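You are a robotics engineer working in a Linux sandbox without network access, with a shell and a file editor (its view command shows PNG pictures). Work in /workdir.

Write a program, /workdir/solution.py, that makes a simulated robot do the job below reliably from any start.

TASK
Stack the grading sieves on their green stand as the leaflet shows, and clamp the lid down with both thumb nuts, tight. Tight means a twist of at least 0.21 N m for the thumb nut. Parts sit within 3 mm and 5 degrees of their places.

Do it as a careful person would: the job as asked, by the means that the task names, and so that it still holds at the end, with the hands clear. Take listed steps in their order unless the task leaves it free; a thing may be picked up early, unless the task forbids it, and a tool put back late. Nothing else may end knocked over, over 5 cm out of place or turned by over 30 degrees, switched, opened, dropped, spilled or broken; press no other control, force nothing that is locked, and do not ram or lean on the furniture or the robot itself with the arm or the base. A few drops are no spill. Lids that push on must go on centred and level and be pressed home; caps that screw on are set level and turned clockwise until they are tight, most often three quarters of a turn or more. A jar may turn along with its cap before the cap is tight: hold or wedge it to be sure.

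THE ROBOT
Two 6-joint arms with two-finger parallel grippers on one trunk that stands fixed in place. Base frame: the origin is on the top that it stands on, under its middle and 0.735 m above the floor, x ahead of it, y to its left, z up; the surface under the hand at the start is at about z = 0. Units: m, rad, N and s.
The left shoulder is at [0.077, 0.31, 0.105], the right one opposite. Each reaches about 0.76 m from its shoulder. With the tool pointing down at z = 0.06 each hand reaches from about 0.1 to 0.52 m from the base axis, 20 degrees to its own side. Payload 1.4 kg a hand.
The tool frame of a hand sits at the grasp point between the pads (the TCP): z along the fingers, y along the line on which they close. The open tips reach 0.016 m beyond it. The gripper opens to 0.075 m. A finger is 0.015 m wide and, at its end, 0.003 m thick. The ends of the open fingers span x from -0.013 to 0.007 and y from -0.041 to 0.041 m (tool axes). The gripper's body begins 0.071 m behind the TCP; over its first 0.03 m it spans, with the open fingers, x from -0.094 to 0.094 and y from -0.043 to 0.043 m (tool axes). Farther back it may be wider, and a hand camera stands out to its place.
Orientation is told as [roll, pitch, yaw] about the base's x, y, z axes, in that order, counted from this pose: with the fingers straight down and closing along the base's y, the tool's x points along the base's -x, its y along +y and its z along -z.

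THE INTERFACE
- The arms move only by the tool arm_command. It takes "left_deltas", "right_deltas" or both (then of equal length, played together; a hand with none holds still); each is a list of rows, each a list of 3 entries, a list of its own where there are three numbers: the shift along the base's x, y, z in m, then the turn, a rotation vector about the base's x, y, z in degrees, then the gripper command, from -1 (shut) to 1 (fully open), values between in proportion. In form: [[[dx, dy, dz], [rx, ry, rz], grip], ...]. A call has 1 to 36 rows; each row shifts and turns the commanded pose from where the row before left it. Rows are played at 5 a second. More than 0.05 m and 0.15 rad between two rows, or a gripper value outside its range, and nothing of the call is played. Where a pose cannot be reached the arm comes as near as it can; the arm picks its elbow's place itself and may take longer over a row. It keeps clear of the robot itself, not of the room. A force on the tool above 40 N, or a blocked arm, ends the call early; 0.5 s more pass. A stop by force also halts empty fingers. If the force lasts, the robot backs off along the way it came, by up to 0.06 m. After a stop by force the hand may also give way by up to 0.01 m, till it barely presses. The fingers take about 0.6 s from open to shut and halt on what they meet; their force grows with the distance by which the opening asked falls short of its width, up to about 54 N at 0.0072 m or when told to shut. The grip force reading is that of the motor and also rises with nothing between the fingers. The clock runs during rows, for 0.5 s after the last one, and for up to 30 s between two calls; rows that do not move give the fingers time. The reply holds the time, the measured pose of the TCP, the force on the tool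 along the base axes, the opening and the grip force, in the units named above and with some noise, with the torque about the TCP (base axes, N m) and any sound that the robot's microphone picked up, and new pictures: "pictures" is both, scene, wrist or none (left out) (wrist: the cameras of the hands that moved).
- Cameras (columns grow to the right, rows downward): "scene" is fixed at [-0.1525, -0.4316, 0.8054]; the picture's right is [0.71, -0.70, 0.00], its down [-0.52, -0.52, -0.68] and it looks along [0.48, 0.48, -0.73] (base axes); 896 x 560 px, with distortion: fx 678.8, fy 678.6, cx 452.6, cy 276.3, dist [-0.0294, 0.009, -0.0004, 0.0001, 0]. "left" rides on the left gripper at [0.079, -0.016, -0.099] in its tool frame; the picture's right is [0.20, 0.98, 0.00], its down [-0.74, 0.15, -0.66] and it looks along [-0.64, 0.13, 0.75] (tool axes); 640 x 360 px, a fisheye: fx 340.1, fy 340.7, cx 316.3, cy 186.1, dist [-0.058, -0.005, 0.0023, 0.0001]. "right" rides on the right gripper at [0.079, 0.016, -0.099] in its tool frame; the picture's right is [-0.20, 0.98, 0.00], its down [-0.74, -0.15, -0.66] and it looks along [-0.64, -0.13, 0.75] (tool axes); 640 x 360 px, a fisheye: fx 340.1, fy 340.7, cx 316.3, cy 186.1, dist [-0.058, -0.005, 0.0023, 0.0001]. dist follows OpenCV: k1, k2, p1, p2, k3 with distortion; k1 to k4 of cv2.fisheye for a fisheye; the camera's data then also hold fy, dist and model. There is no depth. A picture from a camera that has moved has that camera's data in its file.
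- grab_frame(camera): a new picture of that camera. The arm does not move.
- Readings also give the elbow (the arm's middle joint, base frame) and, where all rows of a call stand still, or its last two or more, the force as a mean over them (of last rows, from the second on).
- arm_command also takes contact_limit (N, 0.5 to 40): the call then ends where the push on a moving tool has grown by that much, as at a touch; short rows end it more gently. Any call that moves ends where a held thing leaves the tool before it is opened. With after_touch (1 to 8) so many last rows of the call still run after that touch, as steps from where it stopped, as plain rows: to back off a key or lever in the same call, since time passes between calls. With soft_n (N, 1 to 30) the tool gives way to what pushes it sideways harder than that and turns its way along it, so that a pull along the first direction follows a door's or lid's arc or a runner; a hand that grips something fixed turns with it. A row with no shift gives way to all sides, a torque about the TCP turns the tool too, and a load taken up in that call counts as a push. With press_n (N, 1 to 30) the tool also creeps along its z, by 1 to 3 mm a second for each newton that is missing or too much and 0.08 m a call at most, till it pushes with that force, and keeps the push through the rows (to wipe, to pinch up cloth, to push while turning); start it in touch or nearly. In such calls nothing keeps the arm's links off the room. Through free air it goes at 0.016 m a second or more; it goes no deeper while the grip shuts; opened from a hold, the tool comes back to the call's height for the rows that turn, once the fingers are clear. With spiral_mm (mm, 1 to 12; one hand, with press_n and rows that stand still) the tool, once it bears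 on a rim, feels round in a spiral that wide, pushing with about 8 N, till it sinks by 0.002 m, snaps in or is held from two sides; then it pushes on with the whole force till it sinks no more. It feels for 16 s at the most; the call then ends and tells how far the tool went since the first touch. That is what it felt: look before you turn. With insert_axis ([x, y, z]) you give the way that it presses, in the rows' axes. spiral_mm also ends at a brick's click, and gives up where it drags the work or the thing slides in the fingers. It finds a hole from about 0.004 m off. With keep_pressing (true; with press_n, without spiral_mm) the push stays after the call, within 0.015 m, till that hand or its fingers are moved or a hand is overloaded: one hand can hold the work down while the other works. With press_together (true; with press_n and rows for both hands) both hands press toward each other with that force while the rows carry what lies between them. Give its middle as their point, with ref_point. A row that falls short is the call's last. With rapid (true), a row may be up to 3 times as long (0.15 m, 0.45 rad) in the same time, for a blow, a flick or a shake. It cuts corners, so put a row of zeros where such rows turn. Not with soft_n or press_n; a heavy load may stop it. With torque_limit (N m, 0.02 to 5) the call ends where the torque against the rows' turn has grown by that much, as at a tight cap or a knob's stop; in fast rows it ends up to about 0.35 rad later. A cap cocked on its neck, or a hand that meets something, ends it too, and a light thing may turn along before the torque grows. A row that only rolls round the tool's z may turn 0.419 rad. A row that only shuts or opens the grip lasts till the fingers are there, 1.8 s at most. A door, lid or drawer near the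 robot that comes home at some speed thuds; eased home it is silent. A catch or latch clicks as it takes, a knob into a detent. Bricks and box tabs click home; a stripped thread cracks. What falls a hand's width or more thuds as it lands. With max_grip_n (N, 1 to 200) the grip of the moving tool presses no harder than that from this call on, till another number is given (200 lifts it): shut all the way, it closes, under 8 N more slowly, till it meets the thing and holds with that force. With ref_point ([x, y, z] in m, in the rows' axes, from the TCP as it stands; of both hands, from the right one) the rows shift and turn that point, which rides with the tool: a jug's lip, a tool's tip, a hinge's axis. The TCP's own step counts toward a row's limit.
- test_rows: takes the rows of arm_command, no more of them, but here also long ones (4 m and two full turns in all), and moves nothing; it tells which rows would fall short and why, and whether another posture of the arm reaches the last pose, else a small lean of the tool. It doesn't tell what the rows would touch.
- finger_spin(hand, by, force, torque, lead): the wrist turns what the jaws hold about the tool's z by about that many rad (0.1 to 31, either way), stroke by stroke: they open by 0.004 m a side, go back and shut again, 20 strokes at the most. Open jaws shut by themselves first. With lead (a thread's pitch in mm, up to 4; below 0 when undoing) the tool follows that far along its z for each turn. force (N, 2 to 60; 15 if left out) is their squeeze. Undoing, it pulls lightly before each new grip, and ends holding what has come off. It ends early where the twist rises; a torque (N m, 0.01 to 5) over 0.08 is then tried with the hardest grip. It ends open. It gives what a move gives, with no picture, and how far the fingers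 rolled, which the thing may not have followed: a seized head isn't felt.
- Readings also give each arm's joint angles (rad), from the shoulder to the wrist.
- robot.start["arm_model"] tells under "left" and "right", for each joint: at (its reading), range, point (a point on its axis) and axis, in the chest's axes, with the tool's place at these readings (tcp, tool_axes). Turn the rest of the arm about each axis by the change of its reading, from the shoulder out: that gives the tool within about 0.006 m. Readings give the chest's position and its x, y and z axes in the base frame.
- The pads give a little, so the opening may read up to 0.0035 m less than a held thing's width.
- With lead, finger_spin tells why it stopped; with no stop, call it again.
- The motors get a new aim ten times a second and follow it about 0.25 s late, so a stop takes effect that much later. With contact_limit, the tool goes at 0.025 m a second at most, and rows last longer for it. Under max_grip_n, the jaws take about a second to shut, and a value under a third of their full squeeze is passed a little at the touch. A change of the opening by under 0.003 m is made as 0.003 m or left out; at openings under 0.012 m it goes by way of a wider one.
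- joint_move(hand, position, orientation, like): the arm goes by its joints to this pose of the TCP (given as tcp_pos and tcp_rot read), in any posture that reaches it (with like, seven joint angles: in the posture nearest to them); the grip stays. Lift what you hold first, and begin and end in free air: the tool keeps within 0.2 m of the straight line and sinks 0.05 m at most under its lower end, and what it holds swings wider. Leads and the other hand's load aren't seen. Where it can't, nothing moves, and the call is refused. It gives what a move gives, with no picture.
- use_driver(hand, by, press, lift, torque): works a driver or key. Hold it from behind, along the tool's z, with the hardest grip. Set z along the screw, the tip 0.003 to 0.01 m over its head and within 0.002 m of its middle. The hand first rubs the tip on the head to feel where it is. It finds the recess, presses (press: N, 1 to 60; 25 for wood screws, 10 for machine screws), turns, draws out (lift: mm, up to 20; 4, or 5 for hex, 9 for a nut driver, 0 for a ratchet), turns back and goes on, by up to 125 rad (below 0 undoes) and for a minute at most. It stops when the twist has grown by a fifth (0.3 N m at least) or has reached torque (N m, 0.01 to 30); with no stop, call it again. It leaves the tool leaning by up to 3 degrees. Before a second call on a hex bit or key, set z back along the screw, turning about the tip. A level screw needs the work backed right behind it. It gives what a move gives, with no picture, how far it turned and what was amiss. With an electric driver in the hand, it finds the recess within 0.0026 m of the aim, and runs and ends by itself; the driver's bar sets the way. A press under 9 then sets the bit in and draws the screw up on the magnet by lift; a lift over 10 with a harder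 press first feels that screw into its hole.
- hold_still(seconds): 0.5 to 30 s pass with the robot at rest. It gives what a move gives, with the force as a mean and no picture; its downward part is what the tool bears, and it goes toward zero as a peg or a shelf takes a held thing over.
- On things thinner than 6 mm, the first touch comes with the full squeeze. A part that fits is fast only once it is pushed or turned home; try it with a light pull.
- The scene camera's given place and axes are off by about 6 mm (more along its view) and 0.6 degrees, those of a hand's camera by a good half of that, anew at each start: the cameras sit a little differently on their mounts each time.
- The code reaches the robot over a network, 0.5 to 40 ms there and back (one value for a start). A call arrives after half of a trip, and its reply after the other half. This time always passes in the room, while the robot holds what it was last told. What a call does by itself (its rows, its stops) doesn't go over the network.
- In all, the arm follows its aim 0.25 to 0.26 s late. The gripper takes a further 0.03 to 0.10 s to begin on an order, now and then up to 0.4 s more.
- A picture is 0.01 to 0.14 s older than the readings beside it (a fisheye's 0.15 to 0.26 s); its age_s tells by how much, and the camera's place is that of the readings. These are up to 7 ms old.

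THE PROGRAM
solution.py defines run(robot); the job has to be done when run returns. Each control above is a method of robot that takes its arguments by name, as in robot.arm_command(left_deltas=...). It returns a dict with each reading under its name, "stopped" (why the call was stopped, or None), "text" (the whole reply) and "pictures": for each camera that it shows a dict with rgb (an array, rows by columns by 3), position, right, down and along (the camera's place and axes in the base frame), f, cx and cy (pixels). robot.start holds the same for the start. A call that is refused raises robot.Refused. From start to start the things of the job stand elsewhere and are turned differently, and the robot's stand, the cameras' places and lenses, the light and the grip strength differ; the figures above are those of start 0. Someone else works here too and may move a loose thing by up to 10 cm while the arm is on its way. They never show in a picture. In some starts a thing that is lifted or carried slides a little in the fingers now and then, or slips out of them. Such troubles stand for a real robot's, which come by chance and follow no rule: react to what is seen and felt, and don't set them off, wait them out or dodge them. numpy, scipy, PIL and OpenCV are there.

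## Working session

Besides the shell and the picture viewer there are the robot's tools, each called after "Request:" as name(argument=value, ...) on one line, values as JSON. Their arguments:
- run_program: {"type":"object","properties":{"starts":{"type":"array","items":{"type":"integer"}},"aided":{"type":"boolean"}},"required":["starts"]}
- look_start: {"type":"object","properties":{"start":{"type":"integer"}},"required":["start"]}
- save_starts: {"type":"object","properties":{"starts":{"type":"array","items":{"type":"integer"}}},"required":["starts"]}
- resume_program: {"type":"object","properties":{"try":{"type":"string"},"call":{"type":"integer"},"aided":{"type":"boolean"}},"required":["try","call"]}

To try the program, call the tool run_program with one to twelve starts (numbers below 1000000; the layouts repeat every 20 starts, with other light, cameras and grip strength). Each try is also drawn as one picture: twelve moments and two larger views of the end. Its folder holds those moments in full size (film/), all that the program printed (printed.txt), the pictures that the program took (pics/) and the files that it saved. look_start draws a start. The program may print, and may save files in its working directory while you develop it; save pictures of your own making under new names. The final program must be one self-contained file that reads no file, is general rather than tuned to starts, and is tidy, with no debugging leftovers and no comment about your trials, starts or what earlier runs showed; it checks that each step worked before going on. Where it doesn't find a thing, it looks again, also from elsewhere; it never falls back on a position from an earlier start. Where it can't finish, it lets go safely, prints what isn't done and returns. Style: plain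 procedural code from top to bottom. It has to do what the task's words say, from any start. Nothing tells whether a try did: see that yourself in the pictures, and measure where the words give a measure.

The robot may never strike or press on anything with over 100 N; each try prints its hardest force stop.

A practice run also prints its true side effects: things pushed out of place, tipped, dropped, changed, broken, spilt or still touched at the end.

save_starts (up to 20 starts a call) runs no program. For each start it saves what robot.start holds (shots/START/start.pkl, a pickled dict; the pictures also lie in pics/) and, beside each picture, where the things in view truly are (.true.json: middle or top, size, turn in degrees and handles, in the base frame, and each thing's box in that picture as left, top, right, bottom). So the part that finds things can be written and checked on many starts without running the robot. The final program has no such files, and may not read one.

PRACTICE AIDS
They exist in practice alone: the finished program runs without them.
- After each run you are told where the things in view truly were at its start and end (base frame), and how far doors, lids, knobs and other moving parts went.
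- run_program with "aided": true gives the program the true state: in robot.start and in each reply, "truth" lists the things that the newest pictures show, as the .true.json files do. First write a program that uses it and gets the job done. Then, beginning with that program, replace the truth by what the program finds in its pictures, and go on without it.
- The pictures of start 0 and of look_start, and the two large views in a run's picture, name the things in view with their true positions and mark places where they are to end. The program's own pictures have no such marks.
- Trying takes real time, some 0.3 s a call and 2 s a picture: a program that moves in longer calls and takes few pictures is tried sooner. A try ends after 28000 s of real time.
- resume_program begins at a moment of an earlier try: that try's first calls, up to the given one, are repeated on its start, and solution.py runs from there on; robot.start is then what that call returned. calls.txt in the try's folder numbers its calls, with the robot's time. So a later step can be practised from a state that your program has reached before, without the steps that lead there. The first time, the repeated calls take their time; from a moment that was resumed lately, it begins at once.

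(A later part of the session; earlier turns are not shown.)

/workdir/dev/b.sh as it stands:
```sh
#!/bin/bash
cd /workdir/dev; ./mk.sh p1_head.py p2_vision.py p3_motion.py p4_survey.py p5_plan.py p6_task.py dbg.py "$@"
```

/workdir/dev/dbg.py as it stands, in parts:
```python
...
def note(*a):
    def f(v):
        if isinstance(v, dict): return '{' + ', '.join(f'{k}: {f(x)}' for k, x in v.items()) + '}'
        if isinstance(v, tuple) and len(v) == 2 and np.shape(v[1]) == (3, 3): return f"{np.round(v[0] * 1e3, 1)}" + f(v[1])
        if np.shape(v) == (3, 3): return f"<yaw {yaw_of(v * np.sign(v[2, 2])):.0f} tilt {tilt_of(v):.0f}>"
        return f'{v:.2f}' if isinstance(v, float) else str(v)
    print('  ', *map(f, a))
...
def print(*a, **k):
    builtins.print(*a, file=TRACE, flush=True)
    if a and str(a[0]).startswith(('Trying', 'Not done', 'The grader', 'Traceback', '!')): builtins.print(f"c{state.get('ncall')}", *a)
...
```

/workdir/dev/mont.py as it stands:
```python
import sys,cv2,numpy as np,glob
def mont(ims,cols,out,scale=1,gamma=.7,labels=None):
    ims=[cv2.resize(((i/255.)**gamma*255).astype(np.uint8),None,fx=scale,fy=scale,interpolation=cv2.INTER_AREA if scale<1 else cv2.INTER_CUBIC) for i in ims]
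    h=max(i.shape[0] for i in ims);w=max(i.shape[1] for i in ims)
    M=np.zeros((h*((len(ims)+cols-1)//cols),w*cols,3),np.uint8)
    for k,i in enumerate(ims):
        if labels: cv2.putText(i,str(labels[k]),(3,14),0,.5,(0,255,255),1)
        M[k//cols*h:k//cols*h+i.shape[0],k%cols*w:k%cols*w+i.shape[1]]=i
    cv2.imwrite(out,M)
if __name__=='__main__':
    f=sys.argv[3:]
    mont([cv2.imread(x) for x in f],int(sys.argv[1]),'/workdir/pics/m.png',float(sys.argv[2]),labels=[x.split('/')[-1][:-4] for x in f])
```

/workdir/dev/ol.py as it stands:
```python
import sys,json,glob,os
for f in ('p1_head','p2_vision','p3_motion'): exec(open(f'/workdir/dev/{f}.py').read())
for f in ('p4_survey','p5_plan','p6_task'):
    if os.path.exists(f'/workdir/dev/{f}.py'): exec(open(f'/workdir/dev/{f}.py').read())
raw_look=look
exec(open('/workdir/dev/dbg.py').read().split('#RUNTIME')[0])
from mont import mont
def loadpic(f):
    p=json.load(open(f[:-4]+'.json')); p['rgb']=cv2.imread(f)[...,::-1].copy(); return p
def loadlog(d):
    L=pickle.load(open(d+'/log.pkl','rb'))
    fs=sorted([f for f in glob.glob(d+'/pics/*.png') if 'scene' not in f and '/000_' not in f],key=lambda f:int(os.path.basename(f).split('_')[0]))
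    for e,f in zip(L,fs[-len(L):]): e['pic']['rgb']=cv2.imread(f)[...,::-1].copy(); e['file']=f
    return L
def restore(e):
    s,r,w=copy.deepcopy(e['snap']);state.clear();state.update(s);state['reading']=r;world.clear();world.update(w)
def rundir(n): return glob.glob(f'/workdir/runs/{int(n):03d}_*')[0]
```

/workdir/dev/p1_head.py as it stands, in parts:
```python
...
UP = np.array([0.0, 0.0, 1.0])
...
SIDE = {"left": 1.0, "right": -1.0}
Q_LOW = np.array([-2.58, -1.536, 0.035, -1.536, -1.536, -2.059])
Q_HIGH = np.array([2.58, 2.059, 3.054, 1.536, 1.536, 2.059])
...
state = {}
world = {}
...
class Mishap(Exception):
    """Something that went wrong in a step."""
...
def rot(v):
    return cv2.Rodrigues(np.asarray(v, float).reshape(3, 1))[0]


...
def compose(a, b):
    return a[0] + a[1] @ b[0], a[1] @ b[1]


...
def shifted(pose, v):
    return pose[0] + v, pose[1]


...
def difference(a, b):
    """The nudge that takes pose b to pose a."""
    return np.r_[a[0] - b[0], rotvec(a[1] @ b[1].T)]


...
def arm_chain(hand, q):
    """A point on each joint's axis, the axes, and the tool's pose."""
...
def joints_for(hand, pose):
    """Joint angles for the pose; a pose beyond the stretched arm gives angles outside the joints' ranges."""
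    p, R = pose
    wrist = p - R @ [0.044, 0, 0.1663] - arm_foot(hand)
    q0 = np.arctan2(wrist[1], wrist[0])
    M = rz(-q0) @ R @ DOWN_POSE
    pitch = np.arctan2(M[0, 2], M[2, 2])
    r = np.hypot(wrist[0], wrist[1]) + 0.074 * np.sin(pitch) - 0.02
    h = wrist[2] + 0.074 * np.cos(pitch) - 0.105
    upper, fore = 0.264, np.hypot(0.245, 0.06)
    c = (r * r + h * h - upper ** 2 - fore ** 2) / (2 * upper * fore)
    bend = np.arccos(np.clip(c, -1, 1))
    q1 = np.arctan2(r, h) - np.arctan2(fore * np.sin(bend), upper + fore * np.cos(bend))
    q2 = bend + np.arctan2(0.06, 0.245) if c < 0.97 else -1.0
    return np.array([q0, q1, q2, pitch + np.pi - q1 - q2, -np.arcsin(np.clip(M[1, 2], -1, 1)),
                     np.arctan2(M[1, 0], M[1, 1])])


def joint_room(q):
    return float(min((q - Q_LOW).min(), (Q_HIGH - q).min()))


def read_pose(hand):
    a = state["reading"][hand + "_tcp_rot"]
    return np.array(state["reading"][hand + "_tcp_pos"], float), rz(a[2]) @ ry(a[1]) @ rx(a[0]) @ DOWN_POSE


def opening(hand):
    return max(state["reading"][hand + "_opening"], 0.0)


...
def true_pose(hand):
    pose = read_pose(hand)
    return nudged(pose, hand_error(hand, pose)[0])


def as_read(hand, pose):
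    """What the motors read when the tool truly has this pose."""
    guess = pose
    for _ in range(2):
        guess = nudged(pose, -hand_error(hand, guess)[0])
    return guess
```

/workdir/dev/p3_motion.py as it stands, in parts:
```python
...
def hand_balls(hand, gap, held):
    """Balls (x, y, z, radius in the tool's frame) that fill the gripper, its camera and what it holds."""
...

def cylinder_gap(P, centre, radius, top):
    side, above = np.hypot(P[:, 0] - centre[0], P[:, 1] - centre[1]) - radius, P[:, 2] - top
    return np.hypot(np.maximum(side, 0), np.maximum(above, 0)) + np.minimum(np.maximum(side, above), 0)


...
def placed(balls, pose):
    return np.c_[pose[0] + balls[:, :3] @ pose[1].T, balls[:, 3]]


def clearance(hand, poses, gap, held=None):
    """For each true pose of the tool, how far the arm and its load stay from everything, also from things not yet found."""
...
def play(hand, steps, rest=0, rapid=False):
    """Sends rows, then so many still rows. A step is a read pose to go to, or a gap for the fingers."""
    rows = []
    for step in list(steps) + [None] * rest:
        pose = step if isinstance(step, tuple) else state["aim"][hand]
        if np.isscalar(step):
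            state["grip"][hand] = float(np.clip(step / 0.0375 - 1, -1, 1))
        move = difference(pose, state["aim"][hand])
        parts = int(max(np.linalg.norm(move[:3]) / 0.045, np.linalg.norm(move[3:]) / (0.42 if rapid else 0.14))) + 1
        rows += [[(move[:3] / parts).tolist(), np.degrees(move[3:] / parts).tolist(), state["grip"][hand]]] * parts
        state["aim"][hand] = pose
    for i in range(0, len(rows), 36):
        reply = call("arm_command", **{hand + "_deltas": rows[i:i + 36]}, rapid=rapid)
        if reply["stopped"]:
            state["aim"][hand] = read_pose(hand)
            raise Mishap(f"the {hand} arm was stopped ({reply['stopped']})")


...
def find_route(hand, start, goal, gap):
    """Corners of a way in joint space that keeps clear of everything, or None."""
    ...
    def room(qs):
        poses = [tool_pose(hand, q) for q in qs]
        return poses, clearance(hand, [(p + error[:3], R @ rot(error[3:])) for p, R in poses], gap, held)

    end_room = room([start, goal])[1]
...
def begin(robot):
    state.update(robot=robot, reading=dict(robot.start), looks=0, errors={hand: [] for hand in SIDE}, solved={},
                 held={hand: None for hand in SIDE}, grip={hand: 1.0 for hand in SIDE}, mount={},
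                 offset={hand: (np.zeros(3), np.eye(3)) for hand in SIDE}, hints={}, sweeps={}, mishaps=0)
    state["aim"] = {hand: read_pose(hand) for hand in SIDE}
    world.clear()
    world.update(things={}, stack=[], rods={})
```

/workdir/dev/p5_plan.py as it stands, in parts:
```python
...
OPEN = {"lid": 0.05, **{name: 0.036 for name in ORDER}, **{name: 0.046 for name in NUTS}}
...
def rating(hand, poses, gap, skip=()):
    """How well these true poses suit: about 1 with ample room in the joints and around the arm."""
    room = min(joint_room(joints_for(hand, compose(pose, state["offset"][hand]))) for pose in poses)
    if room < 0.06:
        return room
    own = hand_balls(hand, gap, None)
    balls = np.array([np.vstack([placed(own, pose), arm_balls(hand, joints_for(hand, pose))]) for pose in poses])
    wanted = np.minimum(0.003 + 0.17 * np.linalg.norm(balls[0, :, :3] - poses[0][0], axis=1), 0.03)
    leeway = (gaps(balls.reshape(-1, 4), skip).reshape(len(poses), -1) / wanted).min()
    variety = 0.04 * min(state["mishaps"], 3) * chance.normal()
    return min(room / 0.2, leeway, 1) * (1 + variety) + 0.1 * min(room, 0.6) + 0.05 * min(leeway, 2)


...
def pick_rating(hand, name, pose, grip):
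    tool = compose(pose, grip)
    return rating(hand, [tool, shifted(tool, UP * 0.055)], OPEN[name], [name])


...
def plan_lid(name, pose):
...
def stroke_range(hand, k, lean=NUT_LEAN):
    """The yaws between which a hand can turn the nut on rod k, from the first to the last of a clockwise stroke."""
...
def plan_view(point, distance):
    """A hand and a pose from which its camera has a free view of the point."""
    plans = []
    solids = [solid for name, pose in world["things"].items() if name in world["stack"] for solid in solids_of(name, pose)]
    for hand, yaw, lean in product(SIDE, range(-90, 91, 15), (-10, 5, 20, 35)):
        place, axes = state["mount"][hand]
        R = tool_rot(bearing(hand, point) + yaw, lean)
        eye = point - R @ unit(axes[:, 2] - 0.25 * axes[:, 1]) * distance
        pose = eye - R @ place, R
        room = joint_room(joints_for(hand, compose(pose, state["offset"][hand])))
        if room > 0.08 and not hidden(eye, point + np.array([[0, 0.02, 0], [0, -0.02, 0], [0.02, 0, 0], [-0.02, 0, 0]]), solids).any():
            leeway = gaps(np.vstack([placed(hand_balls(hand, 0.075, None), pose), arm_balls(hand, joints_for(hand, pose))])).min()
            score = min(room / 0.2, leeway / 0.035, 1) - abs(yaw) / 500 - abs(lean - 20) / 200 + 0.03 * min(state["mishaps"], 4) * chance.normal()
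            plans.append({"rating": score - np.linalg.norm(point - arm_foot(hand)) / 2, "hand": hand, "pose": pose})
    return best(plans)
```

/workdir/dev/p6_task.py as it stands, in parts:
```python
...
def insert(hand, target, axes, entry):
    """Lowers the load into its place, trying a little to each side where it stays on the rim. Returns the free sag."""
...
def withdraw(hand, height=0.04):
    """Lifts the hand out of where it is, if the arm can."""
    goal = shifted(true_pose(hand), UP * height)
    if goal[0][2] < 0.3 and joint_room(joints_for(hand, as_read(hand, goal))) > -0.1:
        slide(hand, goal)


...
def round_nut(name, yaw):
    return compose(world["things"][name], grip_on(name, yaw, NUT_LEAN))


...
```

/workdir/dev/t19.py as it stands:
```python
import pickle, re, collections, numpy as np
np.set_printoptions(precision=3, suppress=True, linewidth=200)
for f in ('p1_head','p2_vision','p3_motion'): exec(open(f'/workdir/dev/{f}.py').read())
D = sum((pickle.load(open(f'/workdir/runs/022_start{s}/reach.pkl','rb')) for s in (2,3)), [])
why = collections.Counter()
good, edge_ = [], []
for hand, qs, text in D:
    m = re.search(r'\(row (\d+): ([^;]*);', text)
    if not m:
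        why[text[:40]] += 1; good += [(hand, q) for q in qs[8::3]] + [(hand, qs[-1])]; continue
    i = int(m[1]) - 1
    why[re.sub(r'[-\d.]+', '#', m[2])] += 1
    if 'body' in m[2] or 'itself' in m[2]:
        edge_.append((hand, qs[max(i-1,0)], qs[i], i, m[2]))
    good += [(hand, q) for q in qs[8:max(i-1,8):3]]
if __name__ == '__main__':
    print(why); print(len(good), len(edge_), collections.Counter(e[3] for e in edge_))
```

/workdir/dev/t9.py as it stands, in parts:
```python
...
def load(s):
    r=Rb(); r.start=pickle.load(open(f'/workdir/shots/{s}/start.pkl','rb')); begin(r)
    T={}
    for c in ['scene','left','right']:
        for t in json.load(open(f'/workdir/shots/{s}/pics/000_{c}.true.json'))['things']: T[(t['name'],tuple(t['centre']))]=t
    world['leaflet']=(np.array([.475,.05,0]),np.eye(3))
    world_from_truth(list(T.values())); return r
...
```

```bash
cd /workdir; head -12 runs/020_start6/trace.txt | cut -c1-200; echo ...;  awk '/stack .* lid/{f=1} f' runs/020_start6/trace.txt | cut -c1-230 | head -110
```

```text
   sieve pan 0.73 114 [292.3 -94.9   9. ]<yaw 0 tilt 0>
   sieve medium 0.59 148 [ 292.2 -261.8    9. ]<yaw 0 tilt 0>
   sieve fine 0.45 150 [346.9 415.8   9. ]<yaw 0 tilt 0>
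   sieve coarse 0.19 146 [ 161.2 -646.9    0. ]<yaw 0 tilt 0>
   lid lid 0.84 173 [ 445.4 -111.9    9. ]<yaw 102 tilt 0>
   nut (0.55, 1) 0.93 37 [458.5 368.7   8.9]<yaw -0 tilt 1>
   nut (0.47, 2) 0.86 34 [560.9 262.5  -0.1]<yaw 0 tilt 2>
>> find c4 t9.7 pan
>> find c4 t9.7 fine
   sieve fine 0.72 150 [346.8 416.1   9. ]<yaw 0 tilt 0>
   sieve coarse 0.26 143 [ 383.9 -648.1    0. ]<yaw 0 tilt 0>
>> find c4 t9.7 medium
...
>> stack c172 t270.9 lid
>> find c172 t270.9 lid
   plan lid {rating: 1.04, hand: left, grip: [ 1.1  1.3 34.4]<yaw -130 tilt 150>, axes: <yaw -40 tilt 150>}
>> pick c172 t270.9 lid
Trying again: the left arm has no free way to [ 0.444 -0.111  0.103].
>> recover c172 t270.9
>> stack c174 t273.0 lid
>> find c174 t273.0 lid
   plan lid {rating: 1.05, hand: left, grip: [ 1.1  1.3 34.4]<yaw -130 tilt 150>, axes: <yaw -40 tilt 150>}
>> pick c174 t273.0 lid
Trying again: the left arm has no free way to [ 0.444 -0.111  0.103].
>> recover c174 t273.0
>> stack c175 t274.0 lid
>> find c175 t274.0 lid
   plan lid {rating: 1.05, hand: left, grip: [ 1.1  1.3 34.4]<yaw -130 tilt 150>, axes: <yaw -40 tilt 150>}
>> pick c175 t274.0 lid
Trying again: the left arm has no free way to [ 0.444 -0.111  0.103].
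>> recover c175 t274.0
>> stack c175 t274.0 lid
>> find c175 t274.0 lid
   plan lid {rating: 1.18, hand: left, grip: [ 0.8  1.4 34.2]<yaw -120 tilt 142>, axes: <yaw -30 tilt 142>}
>> pick c175 t274.0 lid
   look35 c177 l ok d [ 0.4  0.3 -2.7] [ 0.5 -0.1  0. ] sd [0.8 0.8 0.4] board:50/0.98 plate:18/1.00 lid:122/0.98 | lid [ 446.6 -111.9    8.8] tilt 0.3
   look36 c182 l ok d [ 0.2 -0.2 -1.1] [ 0.1 -0.   0. ] sd [0.7 0.6 0.3] board:48/0.92 plate:21/1.00 lid:196/0.91 | lid [ 446.5 -112.3    8.9] tilt 0.4
   look37 c188 l ok d [-0.6 -0.6  0. ] [ 0.  -0.  -0.1] sd [0.6 0.6 0.3] board:40/0.97 plate:23/1.00 lid:189/0.95 | lid [ 442.4 -108.    60.3] tilt 1.9
   look38 c190 l ok d [-1.  -1.5 -0.5] [ 0.2  0.1 -0.3] sd [0.4 0.3 0.4] board:64/0.97 plate:20/0.75 rods:40/0.78 tips:21/0.90 pan:1/0.00 fine:20/0.40 medium:42/0.69 coarse:29/0.52 lid:188/0.90 | lid [322.3  94.9 189.3] tilt 3.8
   look39 c192 l ok d [ 0.8  0.6 -0.7] [-0.1  0.1 -0. ] sd [0.2 0.1 0.3] board:43/0.95 rods:26/0.65 tips:39/0.90 coarse:39/0.82 lid:189/0.95 | lid [390.   99.  187.1] tilt 2.9
>> insert c192 t302.6 left
   look40 c196 l ok d [-0.2  0.  -0. ] [ 0.1 -0.  -0. ] sd [0.3 0.1 0.4] board:39/0.97 rods:16/0.69 tips:36/0.89 coarse:25/0.52 lid:188/0.96 | lid [396.6  92.7 193.3] tilt 0.4
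     lower c209 p [394.3  94.  197.2] lag [-2.6  2.5 -2.4] [0.8 1.3 0.2] F [0.9, -0.6, 1.7] T [0.08, 0.16, 0.03] open 0.0248 50.6
        h/miss/sag 29.0/0.9/9.5 25.9/0.4/9.6 22.4/0.3/10.1 19.9/0.5/9.6 16.5/1.0/10.1 13.8/0.4/9.8 11.0/0.6/9.6 8.1/0.8/9.6 5.9/0.8/8.8 4.7/0.4/7.0 1.1/0.1/7.6 0.2/0.6/5.5 0.4/0.5/2.4
   look41 c210 l ok d [0.8 1.2 0.5] [-0.   0.1  0.1] sd [0.2 0.1 0.2] board:44/0.95 rods:26/0.69 tips:32/0.84 medium:1/1.00 coarse:61/0.89 lid:188/0.89 | lid [398.1  93.8 163.8] tilt 0.8
   look42 c213 l ok d [-0.8 -0.7 -1.2] [-0.2 -0.   0.1] sd [0.3 0.2 0.3] board:29/1.00 rods:5/1.00 tips:28/0.79 coarse:21/0.86 lid:174/0.90 | lid [397.1  93.9 160.6] tilt 1.0
Trying again: the lid sits askew.
>> recover c213 t323.9
>> stack c213 t323.9 lid
>> find c213 t323.9 lid
   plan lid {rating: 1.12, hand: left, grip: [ 0.5  1.5 34.2]<yaw -110 tilt 142>, axes: <yaw -20 tilt 142>}
>> pick c213 t323.9 lid
   look43 c215 l ok d [-0.1  0.6  0.4] [-0.  -0.3 -0. ] sd [0.4 0.3 0.3] board:17/1.00 tips:28/0.86 coarse:21/0.90 lid:120/0.92 | lid [396.2  94.  160.8] tilt 0.5
   look44 c218 l ok d [ 0.6  0.8 -0.8] [-0.1 -0.3  0. ] sd [0.2 0.1 0.2] board:48/0.98 rods:24/1.00 tips:30/0.77 coarse:41/0.71 lid:196/0.92 | lid [397.1  94.1 160.1] tilt 0.5
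   look45 c228 l ok d [-0.5 -1.3 -0.1] [ 0.   0.2 -0.2] sd [0.3 0.2 0.5] board:38/1.00 rods:10/1.00 tips:48/0.96 coarse:18/0.28 lid:189/0.97 | lid [393.3  96.  212.3] tilt 2.6
   look46 c230 l ok d [0.8 0.6 0.8] [0.2 0.2 0.1] sd [0.4 0.3 0.4] board:75/0.96 plate:19/0.79 rods:39/0.85 tips:20/0.75 pan:2/1.00 fine:19/0.26 medium:32/0.66 coarse:1/0.00 lid:188/0.95 | lid [324.8  97.1 190.5] tilt 3.0
   look47 c232 l ok d [-0.4 -1.   0.7] [ 0.   0.1 -0. ] sd [0.2 0.1 0.4] board:60/0.95 rods:26/1.00 tips:47/0.85 coarse:34/0.56 lid:190/0.96 | lid [390.8  95.9 189.2] tilt 2.8
>> insert c232 t347.5 left
   look48 c236 l ok d [ 0.2  1.3 -0.4] [ 0.  -0.   0.1] sd [0.2 0.1 0.4] board:42/1.00 rods:20/1.00 tips:48/0.92 coarse:24/0.42 lid:188/0.94 | lid [396.5  94.2 193. ] tilt 0.4
     lower c251 p [395.4  92.1 197.2] lag [-1.3  2.9 -1.3] [ 0.7  1.2 -0.2] F [1.7, -0.7, 1.6] T [0.05, 0.19, -0.08] open 0.025 51.2
        h/miss/sag 28.0/0.5/9.4 24.9/0.8/9.6 22.0/0.6/9.6 22.0/0.6/9.2 21.8/0.1/9.0 19.1/0.4/8.7 18.0/0.5/6.9 17.7/0.7/4.3 13.9/0.9/5.2 9.4/0.9/6.7 4.8/0.4/8.4 3.0/1.0/7.3 -0.1/1.0/7.5 0.0/0.9/4.4 0.2/0.8/1.3
   look49 c252 l ok d [-0.1  0.   0.8] [0.  0.1 0. ] sd [0.2 0.1 0.2] board:58/0.93 rods:36/0.89 tips:32/0.78 medium:1/1.00 coarse:56/0.55 lid:190/0.93 | lid [397.   92.1 163.9] tilt 1.5
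   look50 c255 l ok d [-0.6 -0.8  0.2] [-0.1 -0.  -0. ] sd [0.3 0.2 0.3] board:18/1.00 rods:6/0.83 tips:29/0.86 coarse:20/0.55 lid:182/0.93 | lid [396.6  91.8 161.6] tilt 0.7
>> start_nut c255 t371.2 first nut
>> find c255 t371.2 first nut
>> study_nut c255 t371.2 first nut
>> look_at c255 t371.2
   look51 c257 l ok d [ 1.1 -0.5  1.2] [-0.  -0.1 -0. ] sd [0.9 1.  0.6] board:53/1.00 plate:6/0.83
   nut (0.53, 2) 0.78 61 [560.6 262.2   0.7]<yaw -0 tilt 2>
   plan first nut {rating: 0.87, hand: left, grip: [-3.4  0.  21.8]<yaw -0 tilt 146>, axes: <yaw -4 tilt 146>, rod: -1, last: -84.49}
>> pick c257 t379.7 first nut
   look52 c260 l ok d [0.4 0.1 1.6] [-0.  -0.1  0. ] sd [0.8 1.6 0.9] board:10/1.00 first nut:50/1.00 | first nut [561.1 261.3   0.3] tilt 1.6
   look53 c263 l ok d [0.2 0.3 0.2] [-0.1  0.   0.1] sd [0.6 1.3 0.6] board:15/1.00 first nut:72/0.90 | first nut [562.  261.1   0.3] tilt 1.1
   look54 c272 l ok d [ 0.1  0.  -0.1] [ 0. -0. -0.] sd [0.6 1.4 0.8] board:14/1.00 first nut:58/0.98 | first nut [560.5 262.   52.6] tilt 2.0
   look55 c274 l ok d [-0.9 -1.8 -0.2] [-0.1 -0.1 -0.1] sd [0.3 0.2 0.2] board:20/1.00 rods:10/0.80 tips:25/0.60 medium:6/0.17 coarse:16/0.25 lid:208/0.93 first nut:59/0.95 | first nut [399.3  21.6 214. ] tilt 0.5
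>> insert c274 t404.7 left
   look56 c277 l ok d [ 0.3  0.  -0.4] [-0. -0. -0.] sd [0.2 0.1 0.2] board:26/0.96 rods:16/0.75 tips:27/0.59 medium:9/0.44 coarse:32/0.22 lid:211/0.92 first nut:57/0.89 | first nut [397.   23.7 205.4] tilt 0.6
     lower c283 p [390.9  22.2 214.3] lag [1.5 1.  1.9] [ 0.2  0.5 -0.3] F [0.9, -0.9, 2.8] T [0.02, 0.06, 0.0] open 0.029 50.8
        h/miss/sag 15.3/0.7/3.5 11.6/1.2/4.2 8.5/0.4/4.3 6.1/0.7/3.8 6.0/0.6/0.9 5.9/0.7/-1.9
   look57 c286 l ok d [-0.9 -0.9  0.1] [ 0.  0. -0.] sd [0.2 0.1 0.2] board:24/1.00 rods:16/0.94 tips:27/0.74 medium:9/0.56 coarse:33/0.24 lid:211/0.94 first nut:56/0.93 | first nut [396.9  21.9 206. ] tilt 0.3
     lower c292 p [390.2  23.  214.4] lag [1.3 0.1 2.4] [ 0.   0.5 -0.1] F [1.1, -0.8, 2.2] T [0.03, 0.08, 0.0] open 0.0289 51.4
        h/miss/sag 12.4/0.9/4.7 10.0/0.3/4.1 8.1/0.5/4.2 6.3/0.8/3.0 6.0/0.2/0.4 5.9/0.4/-2.4
   look58 c295 l ok d [ 0.  -0.3 -0. ] [-0.  -0.  -0.1] sd [0.2 0.1 0.2] board:25/1.00 rods:17/0.76 tips:26/0.69 medium:9/0.44 coarse:33/0.24 lid:212/0.93 first nut:59/0.92 | first nut [396.7  22.8 206.4] tilt 0.1
     lower c304 p [392.5  22.3 208. ] lag [2.1 0.6 4.5] [ 0.5 -0.2 -0.7] F [0.2, -1.5, 2.0] T [0.51, 0.15, -0.05] open 0.029 51.3
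        h/miss/sag 17.3/1.0/-0.7 9.1/0.6/4.4 9.3/0.5/3.5 6.1/0.8/3.7 3.2/0.6/3.6 -0.2/0.7/4.0 -0.3/0.7/1.1 -0.4/0.9/-1.7 -0.6/1.0/-4.5
   look59 c305 l ok d [0.2 0.7 0.1] [ 0.1  0.1 -0.1] sd [0.2 0.1 0.1] board:41/0.98 rods:25/0.88 tips:22/0.55 fine:2/0.00 medium:19/0.79 coarse:48/0.25 lid:204/0.91 first nut:58/0.95 | first nut [397.9  22.8 186.7] tilt 0.1
   look60 c308 l ok d [ 1.4 -0.8 -0.6] [ 1.2 -0.5  0.3] sd [0.2 0.3 0.2] board:57/0.95 tips:5/0.40 lid:106/0.77 first nut:79/0.78 | first nut [396.9  22.7 187.2] tilt 0.0
>> run_down c308 t442.0 -1
   look61 c311 l ok d [ 1.1  1.3 -0.8] [-0.1  0.1  0. ] sd [0.2 0.2 0.2] board:30/0.93 plate:4/0.75 rods:13/0.62 tips:19/0.58 fine:8/0.00 medium:37/0.78 coarse:47/0.94 lid:197/0.81 first nut:79/0.89 | first nut [397.1  24.2 186.6]
   look62 c313 l ok d [-0.2 -0.5  0.4] [0.  0.1 0.1] sd [0.2 0.1 0.1] board:52/0.96 rods:27/0.81 tips:19/0.58 medium:3/0.33 coarse:18/0.28 lid:207/0.94 first nut:79/0.87 | first nut [397.1  22.8 186.7] tilt 0.0
   look63 c315 l ok d [-0.3  0.7  0.7] [ 0.2 -0.2  0.2] sd [0.2 0.1 0.2] board:57/0.96 rods:9/0.67 tips:7/0.43 lid:116/0.96 first nut:79/0.94 | first nut [396.7  22.4 186.9] tilt 0.0
   look64 c317 l ok d [ 0.7 -0.4 -0.4] [-0.1 -0.  -0. ] sd [0.1 0.3 0.2] board:59/0.95 tips:6/0.67 lid:99/0.90 first nut:80/0.69 | first nut [396.8  23.4 187.7] tilt 0.0
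   sweep [[-2.3, -0.5, -2.7], [-2.8, 0.5, 0.0], [-1.7, -0.6, -0.5], [-1.0, 0.0, -2.1]] [0.01, 0.02, 0.02, -0.02]
   look65 c324 l ok d [-0.2  0.4 -0.2] [-0.   0.1 -0. ] sd [0.2 0.2 0.2] board:31/0.90 plate:5/0.80 rods:15/0.60 tips:19/0.58 fine:9/0.00 medium:40/0.78 coarse:47/0.94 lid:193/0.76 first nut:79/0.90 | first nut [396.6  24.2 185.4]
   run first nut 4 185.42 lag [2.9 1.7 3.3]
   look66 c329 l ok d [0.1 0.  0.1] [0.  0.1 0. ] sd [0.2 0.2 0.2] board:29/0.93 plate:6/0.83 rods:15/0.40 tips:20/0.35 fine:11/0.18 medium:43/0.79 coarse:48/0.92 lid:190/0.76 first nut:79/0.85 | first nut [396.6  24.  184.1] tilt
   run first nut 4 184.06 lag [2.4 1.8 1.5]
   look67 c334 l ok d [ 0.1 -0.   0.1] [-0.  0. -0.] sd [0.2 0.2 0.1] board:31/0.94 plate:7/0.86 rods:16/0.44 tips:18/0.28 pan:1/0.00 fine:13/0.23 medium:43/0.77 coarse:48/0.92 lid:187/0.77 first nut:78/0.87 | first nut [396.8  24
   run first nut 4 182.38 lag [2.3 1.1 1.5]
   look68 c340 l ok d [ 0.1 -0.1 -0.1] [-0.  -0.  -0.1] sd [0.2 0.2 0.1] board:31/0.94 plate:7/0.86 rods:17/0.12 tips:17/0.35 pan:1/0.00 fine:13/0.23 medium:45/0.82 coarse:48/0.92 lid:179/0.83 first nut:78/0.83 | first nut [396.7 
   run first nut 4 180.99 lag [1.9 1.  2.1]
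   look69 c344 l ok d [-0.3  0.3 -0.1] [0. 0. 0.] sd [0.2 0.2 0.1] board:30/0.93 plate:7/0.86 rods:17/0.59 tips:17/0.29 pan:1/0.00 fine:13/0.23 medium:45/0.82 coarse:48/0.92 lid:178/0.78 first nut:80/0.84 | first nut [396.2  23.7 
   run first nut 3 180.09 lag [2.9 2.7 1. ]
   look70 c346 l ok d [ 0.4  0.2 -0. ] [-0.  0.  0.] sd [0.2 0.1 0.1] board:30/0.93 plate:9/0.89 rods:17/0.41 tips:17/0.41 pan:2/0.00 fine:15/0.33 medium:47/0.85 coarse:48/0.92 lid:177/0.82 first nut:78/0.85 | first nut [396.7  24
   run first nut 1 179.57 lag [2.7 0.6 0.9]
>> start_nut c346 t557.0 second nut
>> find c346 t557.0 second nut
>> study_nut c346 t557.0 second nut
>> look_at c346 t557.0
   look71 c349 l ok d [ 0.2 -0.2  1.2] [-0.  -0.1 -0.1] sd [0.6 1.8 0.9] board:46/1.00 plate:10/1.00
Trying again: the second nut is not where it was.
>> recover c349 t565.9
>> run_down c349 t565.9 -1
Trying again: the left arm has no free way to [0.393 0.022 0.236].
>> recover c349 t565.9
>> run_down c349 t565.9 -1
Trying again: the left arm has no free way to [0.393 0.022 0.236].
>> recover c349 t565.9
>> run_down c349 t565.9 -1
Trying again: the left arm has no free way to [0.393 0.022 0.236].
>> recover c349 t565.9
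>> run_down c349 t565.9 -1
Trying again: the left arm has no free way to [0.393 0.022 0.236].
```

```bash
cd /workdir; python3 dev/mont.py 2 0.8 runs/020_start6/look071.jpg runs/020_start6/look051.jpg runs/020_start6/look056.jpg runs/020_start6/look068.jpg; ls runs/020_start6/pics | wc -l; ls runs/020_start6/pics | tail -8
```

```text
154
454_left.json
454_left.png
459_left.json
459_left.png
463_left.json
463_left.png
467_left.json
467_left.png
```

View /workdir/pics/m.png

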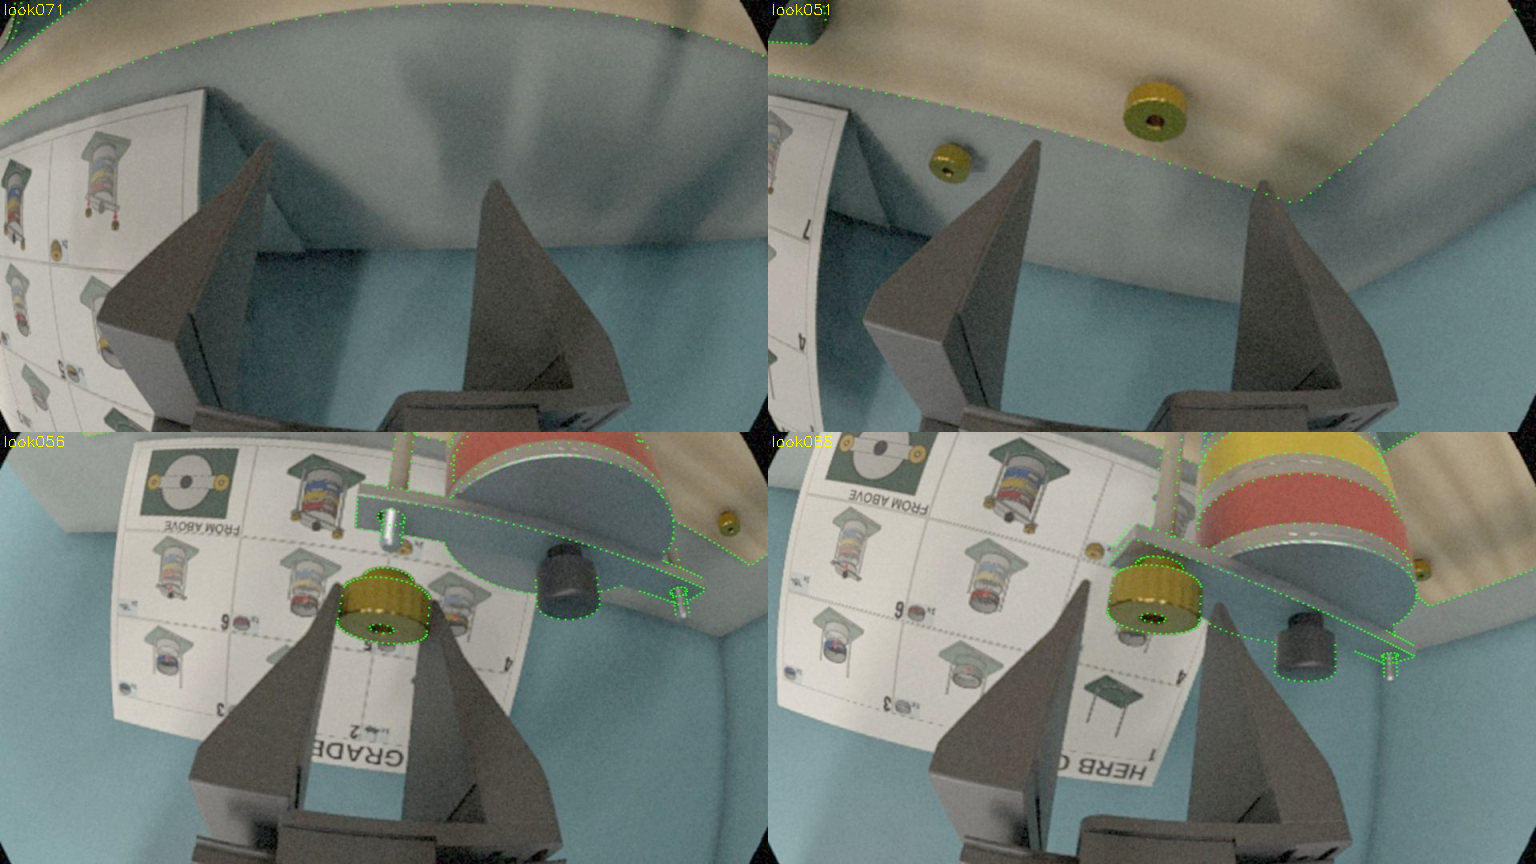

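```bash
cd /workdir; cat > /tmp/a.py <<'E'
import sys; sys.path.insert(0,'/workdir/dev')
exec(open('/workdir/dev/ol.py').read())
s, r, w = pickle.load(open('/workdir/runs/020_start6/end.pkl','rb'))
state.update(s); state['reading'] = r; world.update(w)
hand = 'left'
first, last = stroke_range(hand, -1); print(first, last)
pose = shifted(round_nut('first nut', first), UP * .035)
goal = joints_for(hand, as_read(hand, pose)); print(goal, joint_room(goal))
print('start', joints_for(hand, state['aim'][hand]), clearance(hand, [true_pose(hand), pose], .075))
L = pickle.load(open('/workdir/runs/020_start6/log.pkl','rb'))
restore(L[34]); 
world['things'].setdefault('coarse', L[35]['snap'][2]['things']['coarse']); 
state['mishaps']=0
world.update(L[35]['snap'][2])
p = plan_lid('lid', world['things']['lid']); note(p)
pose = shifted(compose(world['things']['lid'], p['grip']), UP * .06)
goal = joints_for(hand, as_read(hand, pose)); print(goal, joint_room(goal), joints_for(hand, compose(pose, state['offset'][hand])))
print('start', joints_for(hand, state['aim'][hand]), clearance(hand, [true_pose(hand), pose], .05))
t=time.time(); print(find_route(hand, joints_for(hand, state['aim'][hand]), goal, .05), time.time()-t)
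E
python3 /tmp/a.py
```

```text
15.506466787339313 -89.49353321266068
[-0.8     0.6648 -1.      3.1903  0.4987  1.0078] -1.6542740529415743
start [-0.0344  0.6452  1.1637  1.0198 -0.1098 -0.2724] [0.0248 0.0259]
   {rating: 1.04, hand: left, grip: [ 1.1  1.3 34.4]<yaw -130 tilt 150>, axes: <yaw -40 tilt 150>}
[-0.8408  1.1116 -1.      2.5555  0.1614  0.3238] -1.035 [-0.8448  1.0108 -1.      2.6396  0.1519  0.3363]
start [-0.3679  0.3322  1.161   1.2237 -0.3142 -0.6012] [0.0162 0.041 ]
[array([-0.3679,  0.3322,  1.161 ,  1.2237, -0.3142, -0.6012]), array([-0.8408,  1.1116, -1.    ,  2.5555,  0.1614,  0.3238])] 0.022307634353637695
```

```bash
cd /workdir/dev; cp p1_head.py /tmp/p1.bak; python3 - <<'E'
import re
def sub(f, a, b, n=1):
    s = open(f).read(); assert s.count(a) >= 1, (f, a); assert n == 0 or s.count(a) == n, (f, a, s.count(a)); open(f, 'w').write(s.replace(a, b))
sub('p1_head.py', '''    q2 = bend + np.arctan2(0.06, 0.245) if c < 0.97 else -1.0
''', '''    q2 = bend + np.arctan2(0.06, 0.245) - 2 * max(c - 1, 0)
''')
sub('p1_head.py', '''    """Joint angles for the pose; a pose beyond the stretched arm gives angles outside the joints' ranges."""
''', '''    """Joint angles for the pose; they may lie outside the joints' ranges."""
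''')
sub('p1_head.py', '''def joint_room(q):
    return float(min((q - Q_LOW).min(), (Q_HIGH - q).min()))


''', '')
sub('p1_head.py', 'Q_LOW = np.array([-2.58, -1.536, 0.035,', 'Q_LOW = np.array([-2.58, -1.536, 0.45,')
sub('p3_motion.py', '''def cylinder_gap(''', '''def body_gap(hand, q):
    """How far the gripper is from coming too near to the arm's own foot and upper arm."""
    if q[2] < 1.9:
        return 0.1
    points, _, pose = arm_chain(hand, q)
    body = np.c_[np.vstack([points[0] + np.outer([0.03, 0.11], UP), np.linspace(points[1], points[2], 9)[1:6]]), [0.08, 0.064] + [0.036] * 5]
    own = placed(state["gripper"][hand], pose)
    return (np.linalg.norm(own[:, None, :3] - body[:, :3], axis=2) - own[:, None, 3] - body[:, 3]).min()


def arm_room(hand, pose):
    """How much room the arm has at a read pose, in rad or the like: to its joints' ends, its full stretch and its own body."""
    q = joints_for(hand, pose)
    room = min((q - Q_LOW).min(), (Q_HIGH - q).min(), 0.55 * (q[2] - 0.24) ** 2 - 0.03)
    return room if room < 0 else min(room, 0.06 + 9 * body_gap(hand, q))


def cylinder_gap(''')
sub('p3_motion.py', '''        return poses, clearance(hand, [(p + error[:3], R @ rot(error[3:])) for p, R in poses], gap, held)
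''', '''        found = clearance(hand, [(p + error[:3], R @ rot(error[3:])) for p, R in poses], gap, held)
        return poses, np.minimum(found, [body_gap(hand, q) + 0.016 for q in qs])
''')
sub('p3_motion.py', '''    goal = joints_for(hand, as_read(hand, pose))
    route = joint_room(goal) > -0.05 and find_route(hand, start, np.clip(goal, Q_LOW + 0.005, Q_HIGH - 0.005), max(opening(hand), gap or 0))
''', '''    goal = np.clip(joints_for(hand, as_read(hand, pose)), Q_LOW + 0.005, Q_HIGH - 0.005)
    route = arm_room(hand, as_read(hand, pose)) > -0.05 and find_route(hand, start, goal, max(opening(hand), gap or 0))
''')
sub('p3_motion.py', '''        if reply["stopped"]:
            state["aim"][hand] = read_pose(hand)
            raise Mishap(f"the {hand} arm was stopped ({reply['stopped']})")
''', '''        if reply["stopped"] or "out of reach" in reply["text"]:
            miss, state["aim"][hand] = difference(state["aim"][hand], read_pose(hand)), read_pose(hand)
            if reply["stopped"] or i + 36 < len(rows) or np.linalg.norm(miss[:3]) > 0.02:
                raise Mishap(f"the {hand} arm did not get there ({reply['stopped'] or 'out of reach'})")
''')
sub('p3_motion.py', '''    state["aim"] = {hand: read_pose(hand) for hand in SIDE}
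''', '''    state.update(aim={hand: read_pose(hand) for hand in SIDE}, gripper={hand: hand_balls(hand, 0.075, None) for hand in SIDE})
''')
sub('p5_plan.py', 'room = min(joint_room(joints_for(hand, compose(pose, state["offset"][hand]))) for pose in poses)', 'room = min(arm_room(hand, compose(pose, state["offset"][hand])) for pose in poses)')
sub('p5_plan.py', 'room = joint_room(joints_for(hand, compose(pose, state["offset"][hand])))', 'room = arm_room(hand, compose(pose, state["offset"][hand]))')
sub('p5_plan.py', 'shifted(tool, UP * 0.055)], OPEN', 'shifted(tool, UP * 0.06)], OPEN')
sub('p6_task.py', 'joint_room(joints_for(hand, as_read(hand, goal))) > -0.1', 'arm_room(hand, as_read(hand, goal)) > -0.1')
E
cat t17.py; cat > /tmp/a.py <<'E'
exec(open('/workdir/dev/t19.py').read().replace("__name__ == '__main__'", "0"))
state['gripper'] = {h: hand_balls(h, .075, None) for h in SIDE}
ok = lambda h, q: -0.9 < q[0] * SIDE[h] < 1.2
e = np.array([body_gap(x[0], x[2]) for x in edge_ if ok(x[0], x[2])]); g = np.array([body_gap(*x) for x in good if ok(*x)])
print(np.percentile(e, [0, 5, 25, 50, 75, 90, 95, 99, 100]), np.percentile(g, [0, 1, 3, 10]))
for q in ([ 0.129,-0.737,2.367,0.949,-0.067,-0.103], [-0.625,-0.808,2.386,0.955,0,.04], [.112,-.627,2.389,.899,-.074,-.086]): print(body_gap('left', np.array(q)))
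E
python3 /tmp/a.py
```

```text
exec(open('/workdir/dev/t9.py').read().split("def wall_grip")[0])
def setup(s):
    r=load(s); state['mount']={h:find_mount(h,camera(r.start['pictures'][h]))[0] for h in SIDE}
    for i in (0,1):
        if f'nut{i}' in world['things']: world['things'][NUTS[i]]=world['things'].pop(f'nut{i}')
    if abs(world['leaflet'][0][1]-.05)<1e-9: world['leaflet']=(world['board'][0]+[.175,-.08,0],np.eye(3))
if __name__=='__main__':
  for s in map(int,sys.argv[1:]):
    setup(s); out=f'{s:2d}'; t=time.time()
    for name in ORDER+('lid',):
        if name in world['things']:
            p=plan_for(name,world['things'][name]); out+=f" {name[:3]} {p.get('hand','-')[0]}{p['rating']:.2f}"
        world['things'][name]=next_seat(); world['stack'].append(name)
    for name in NUTS:
        if name in world['things']:
            p=plan_for(name,world['things'][name]); out+=f" nut {p.get('hand','-')[0]}{p['rating']:.2f}"
            v=plan_view(world['things'][name][0]+.012*UP,.19); out+=f" view {v['rating']:.2f}"
    print(out,[(h[0],k,int(np.subtract(*stroke_range(h,k)))) for h in SIDE for k in (1,-1)],'%.1fs'%(time.time()-t))
[-0.055 -0.032 -0.015 -0.008 -0.003  0.002  0.005  0.023  0.046] [-0.038 -0.008  0.002  0.017]
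-0.00985657269098901
-0.011593569604630635
-0.0077179922692423575
```

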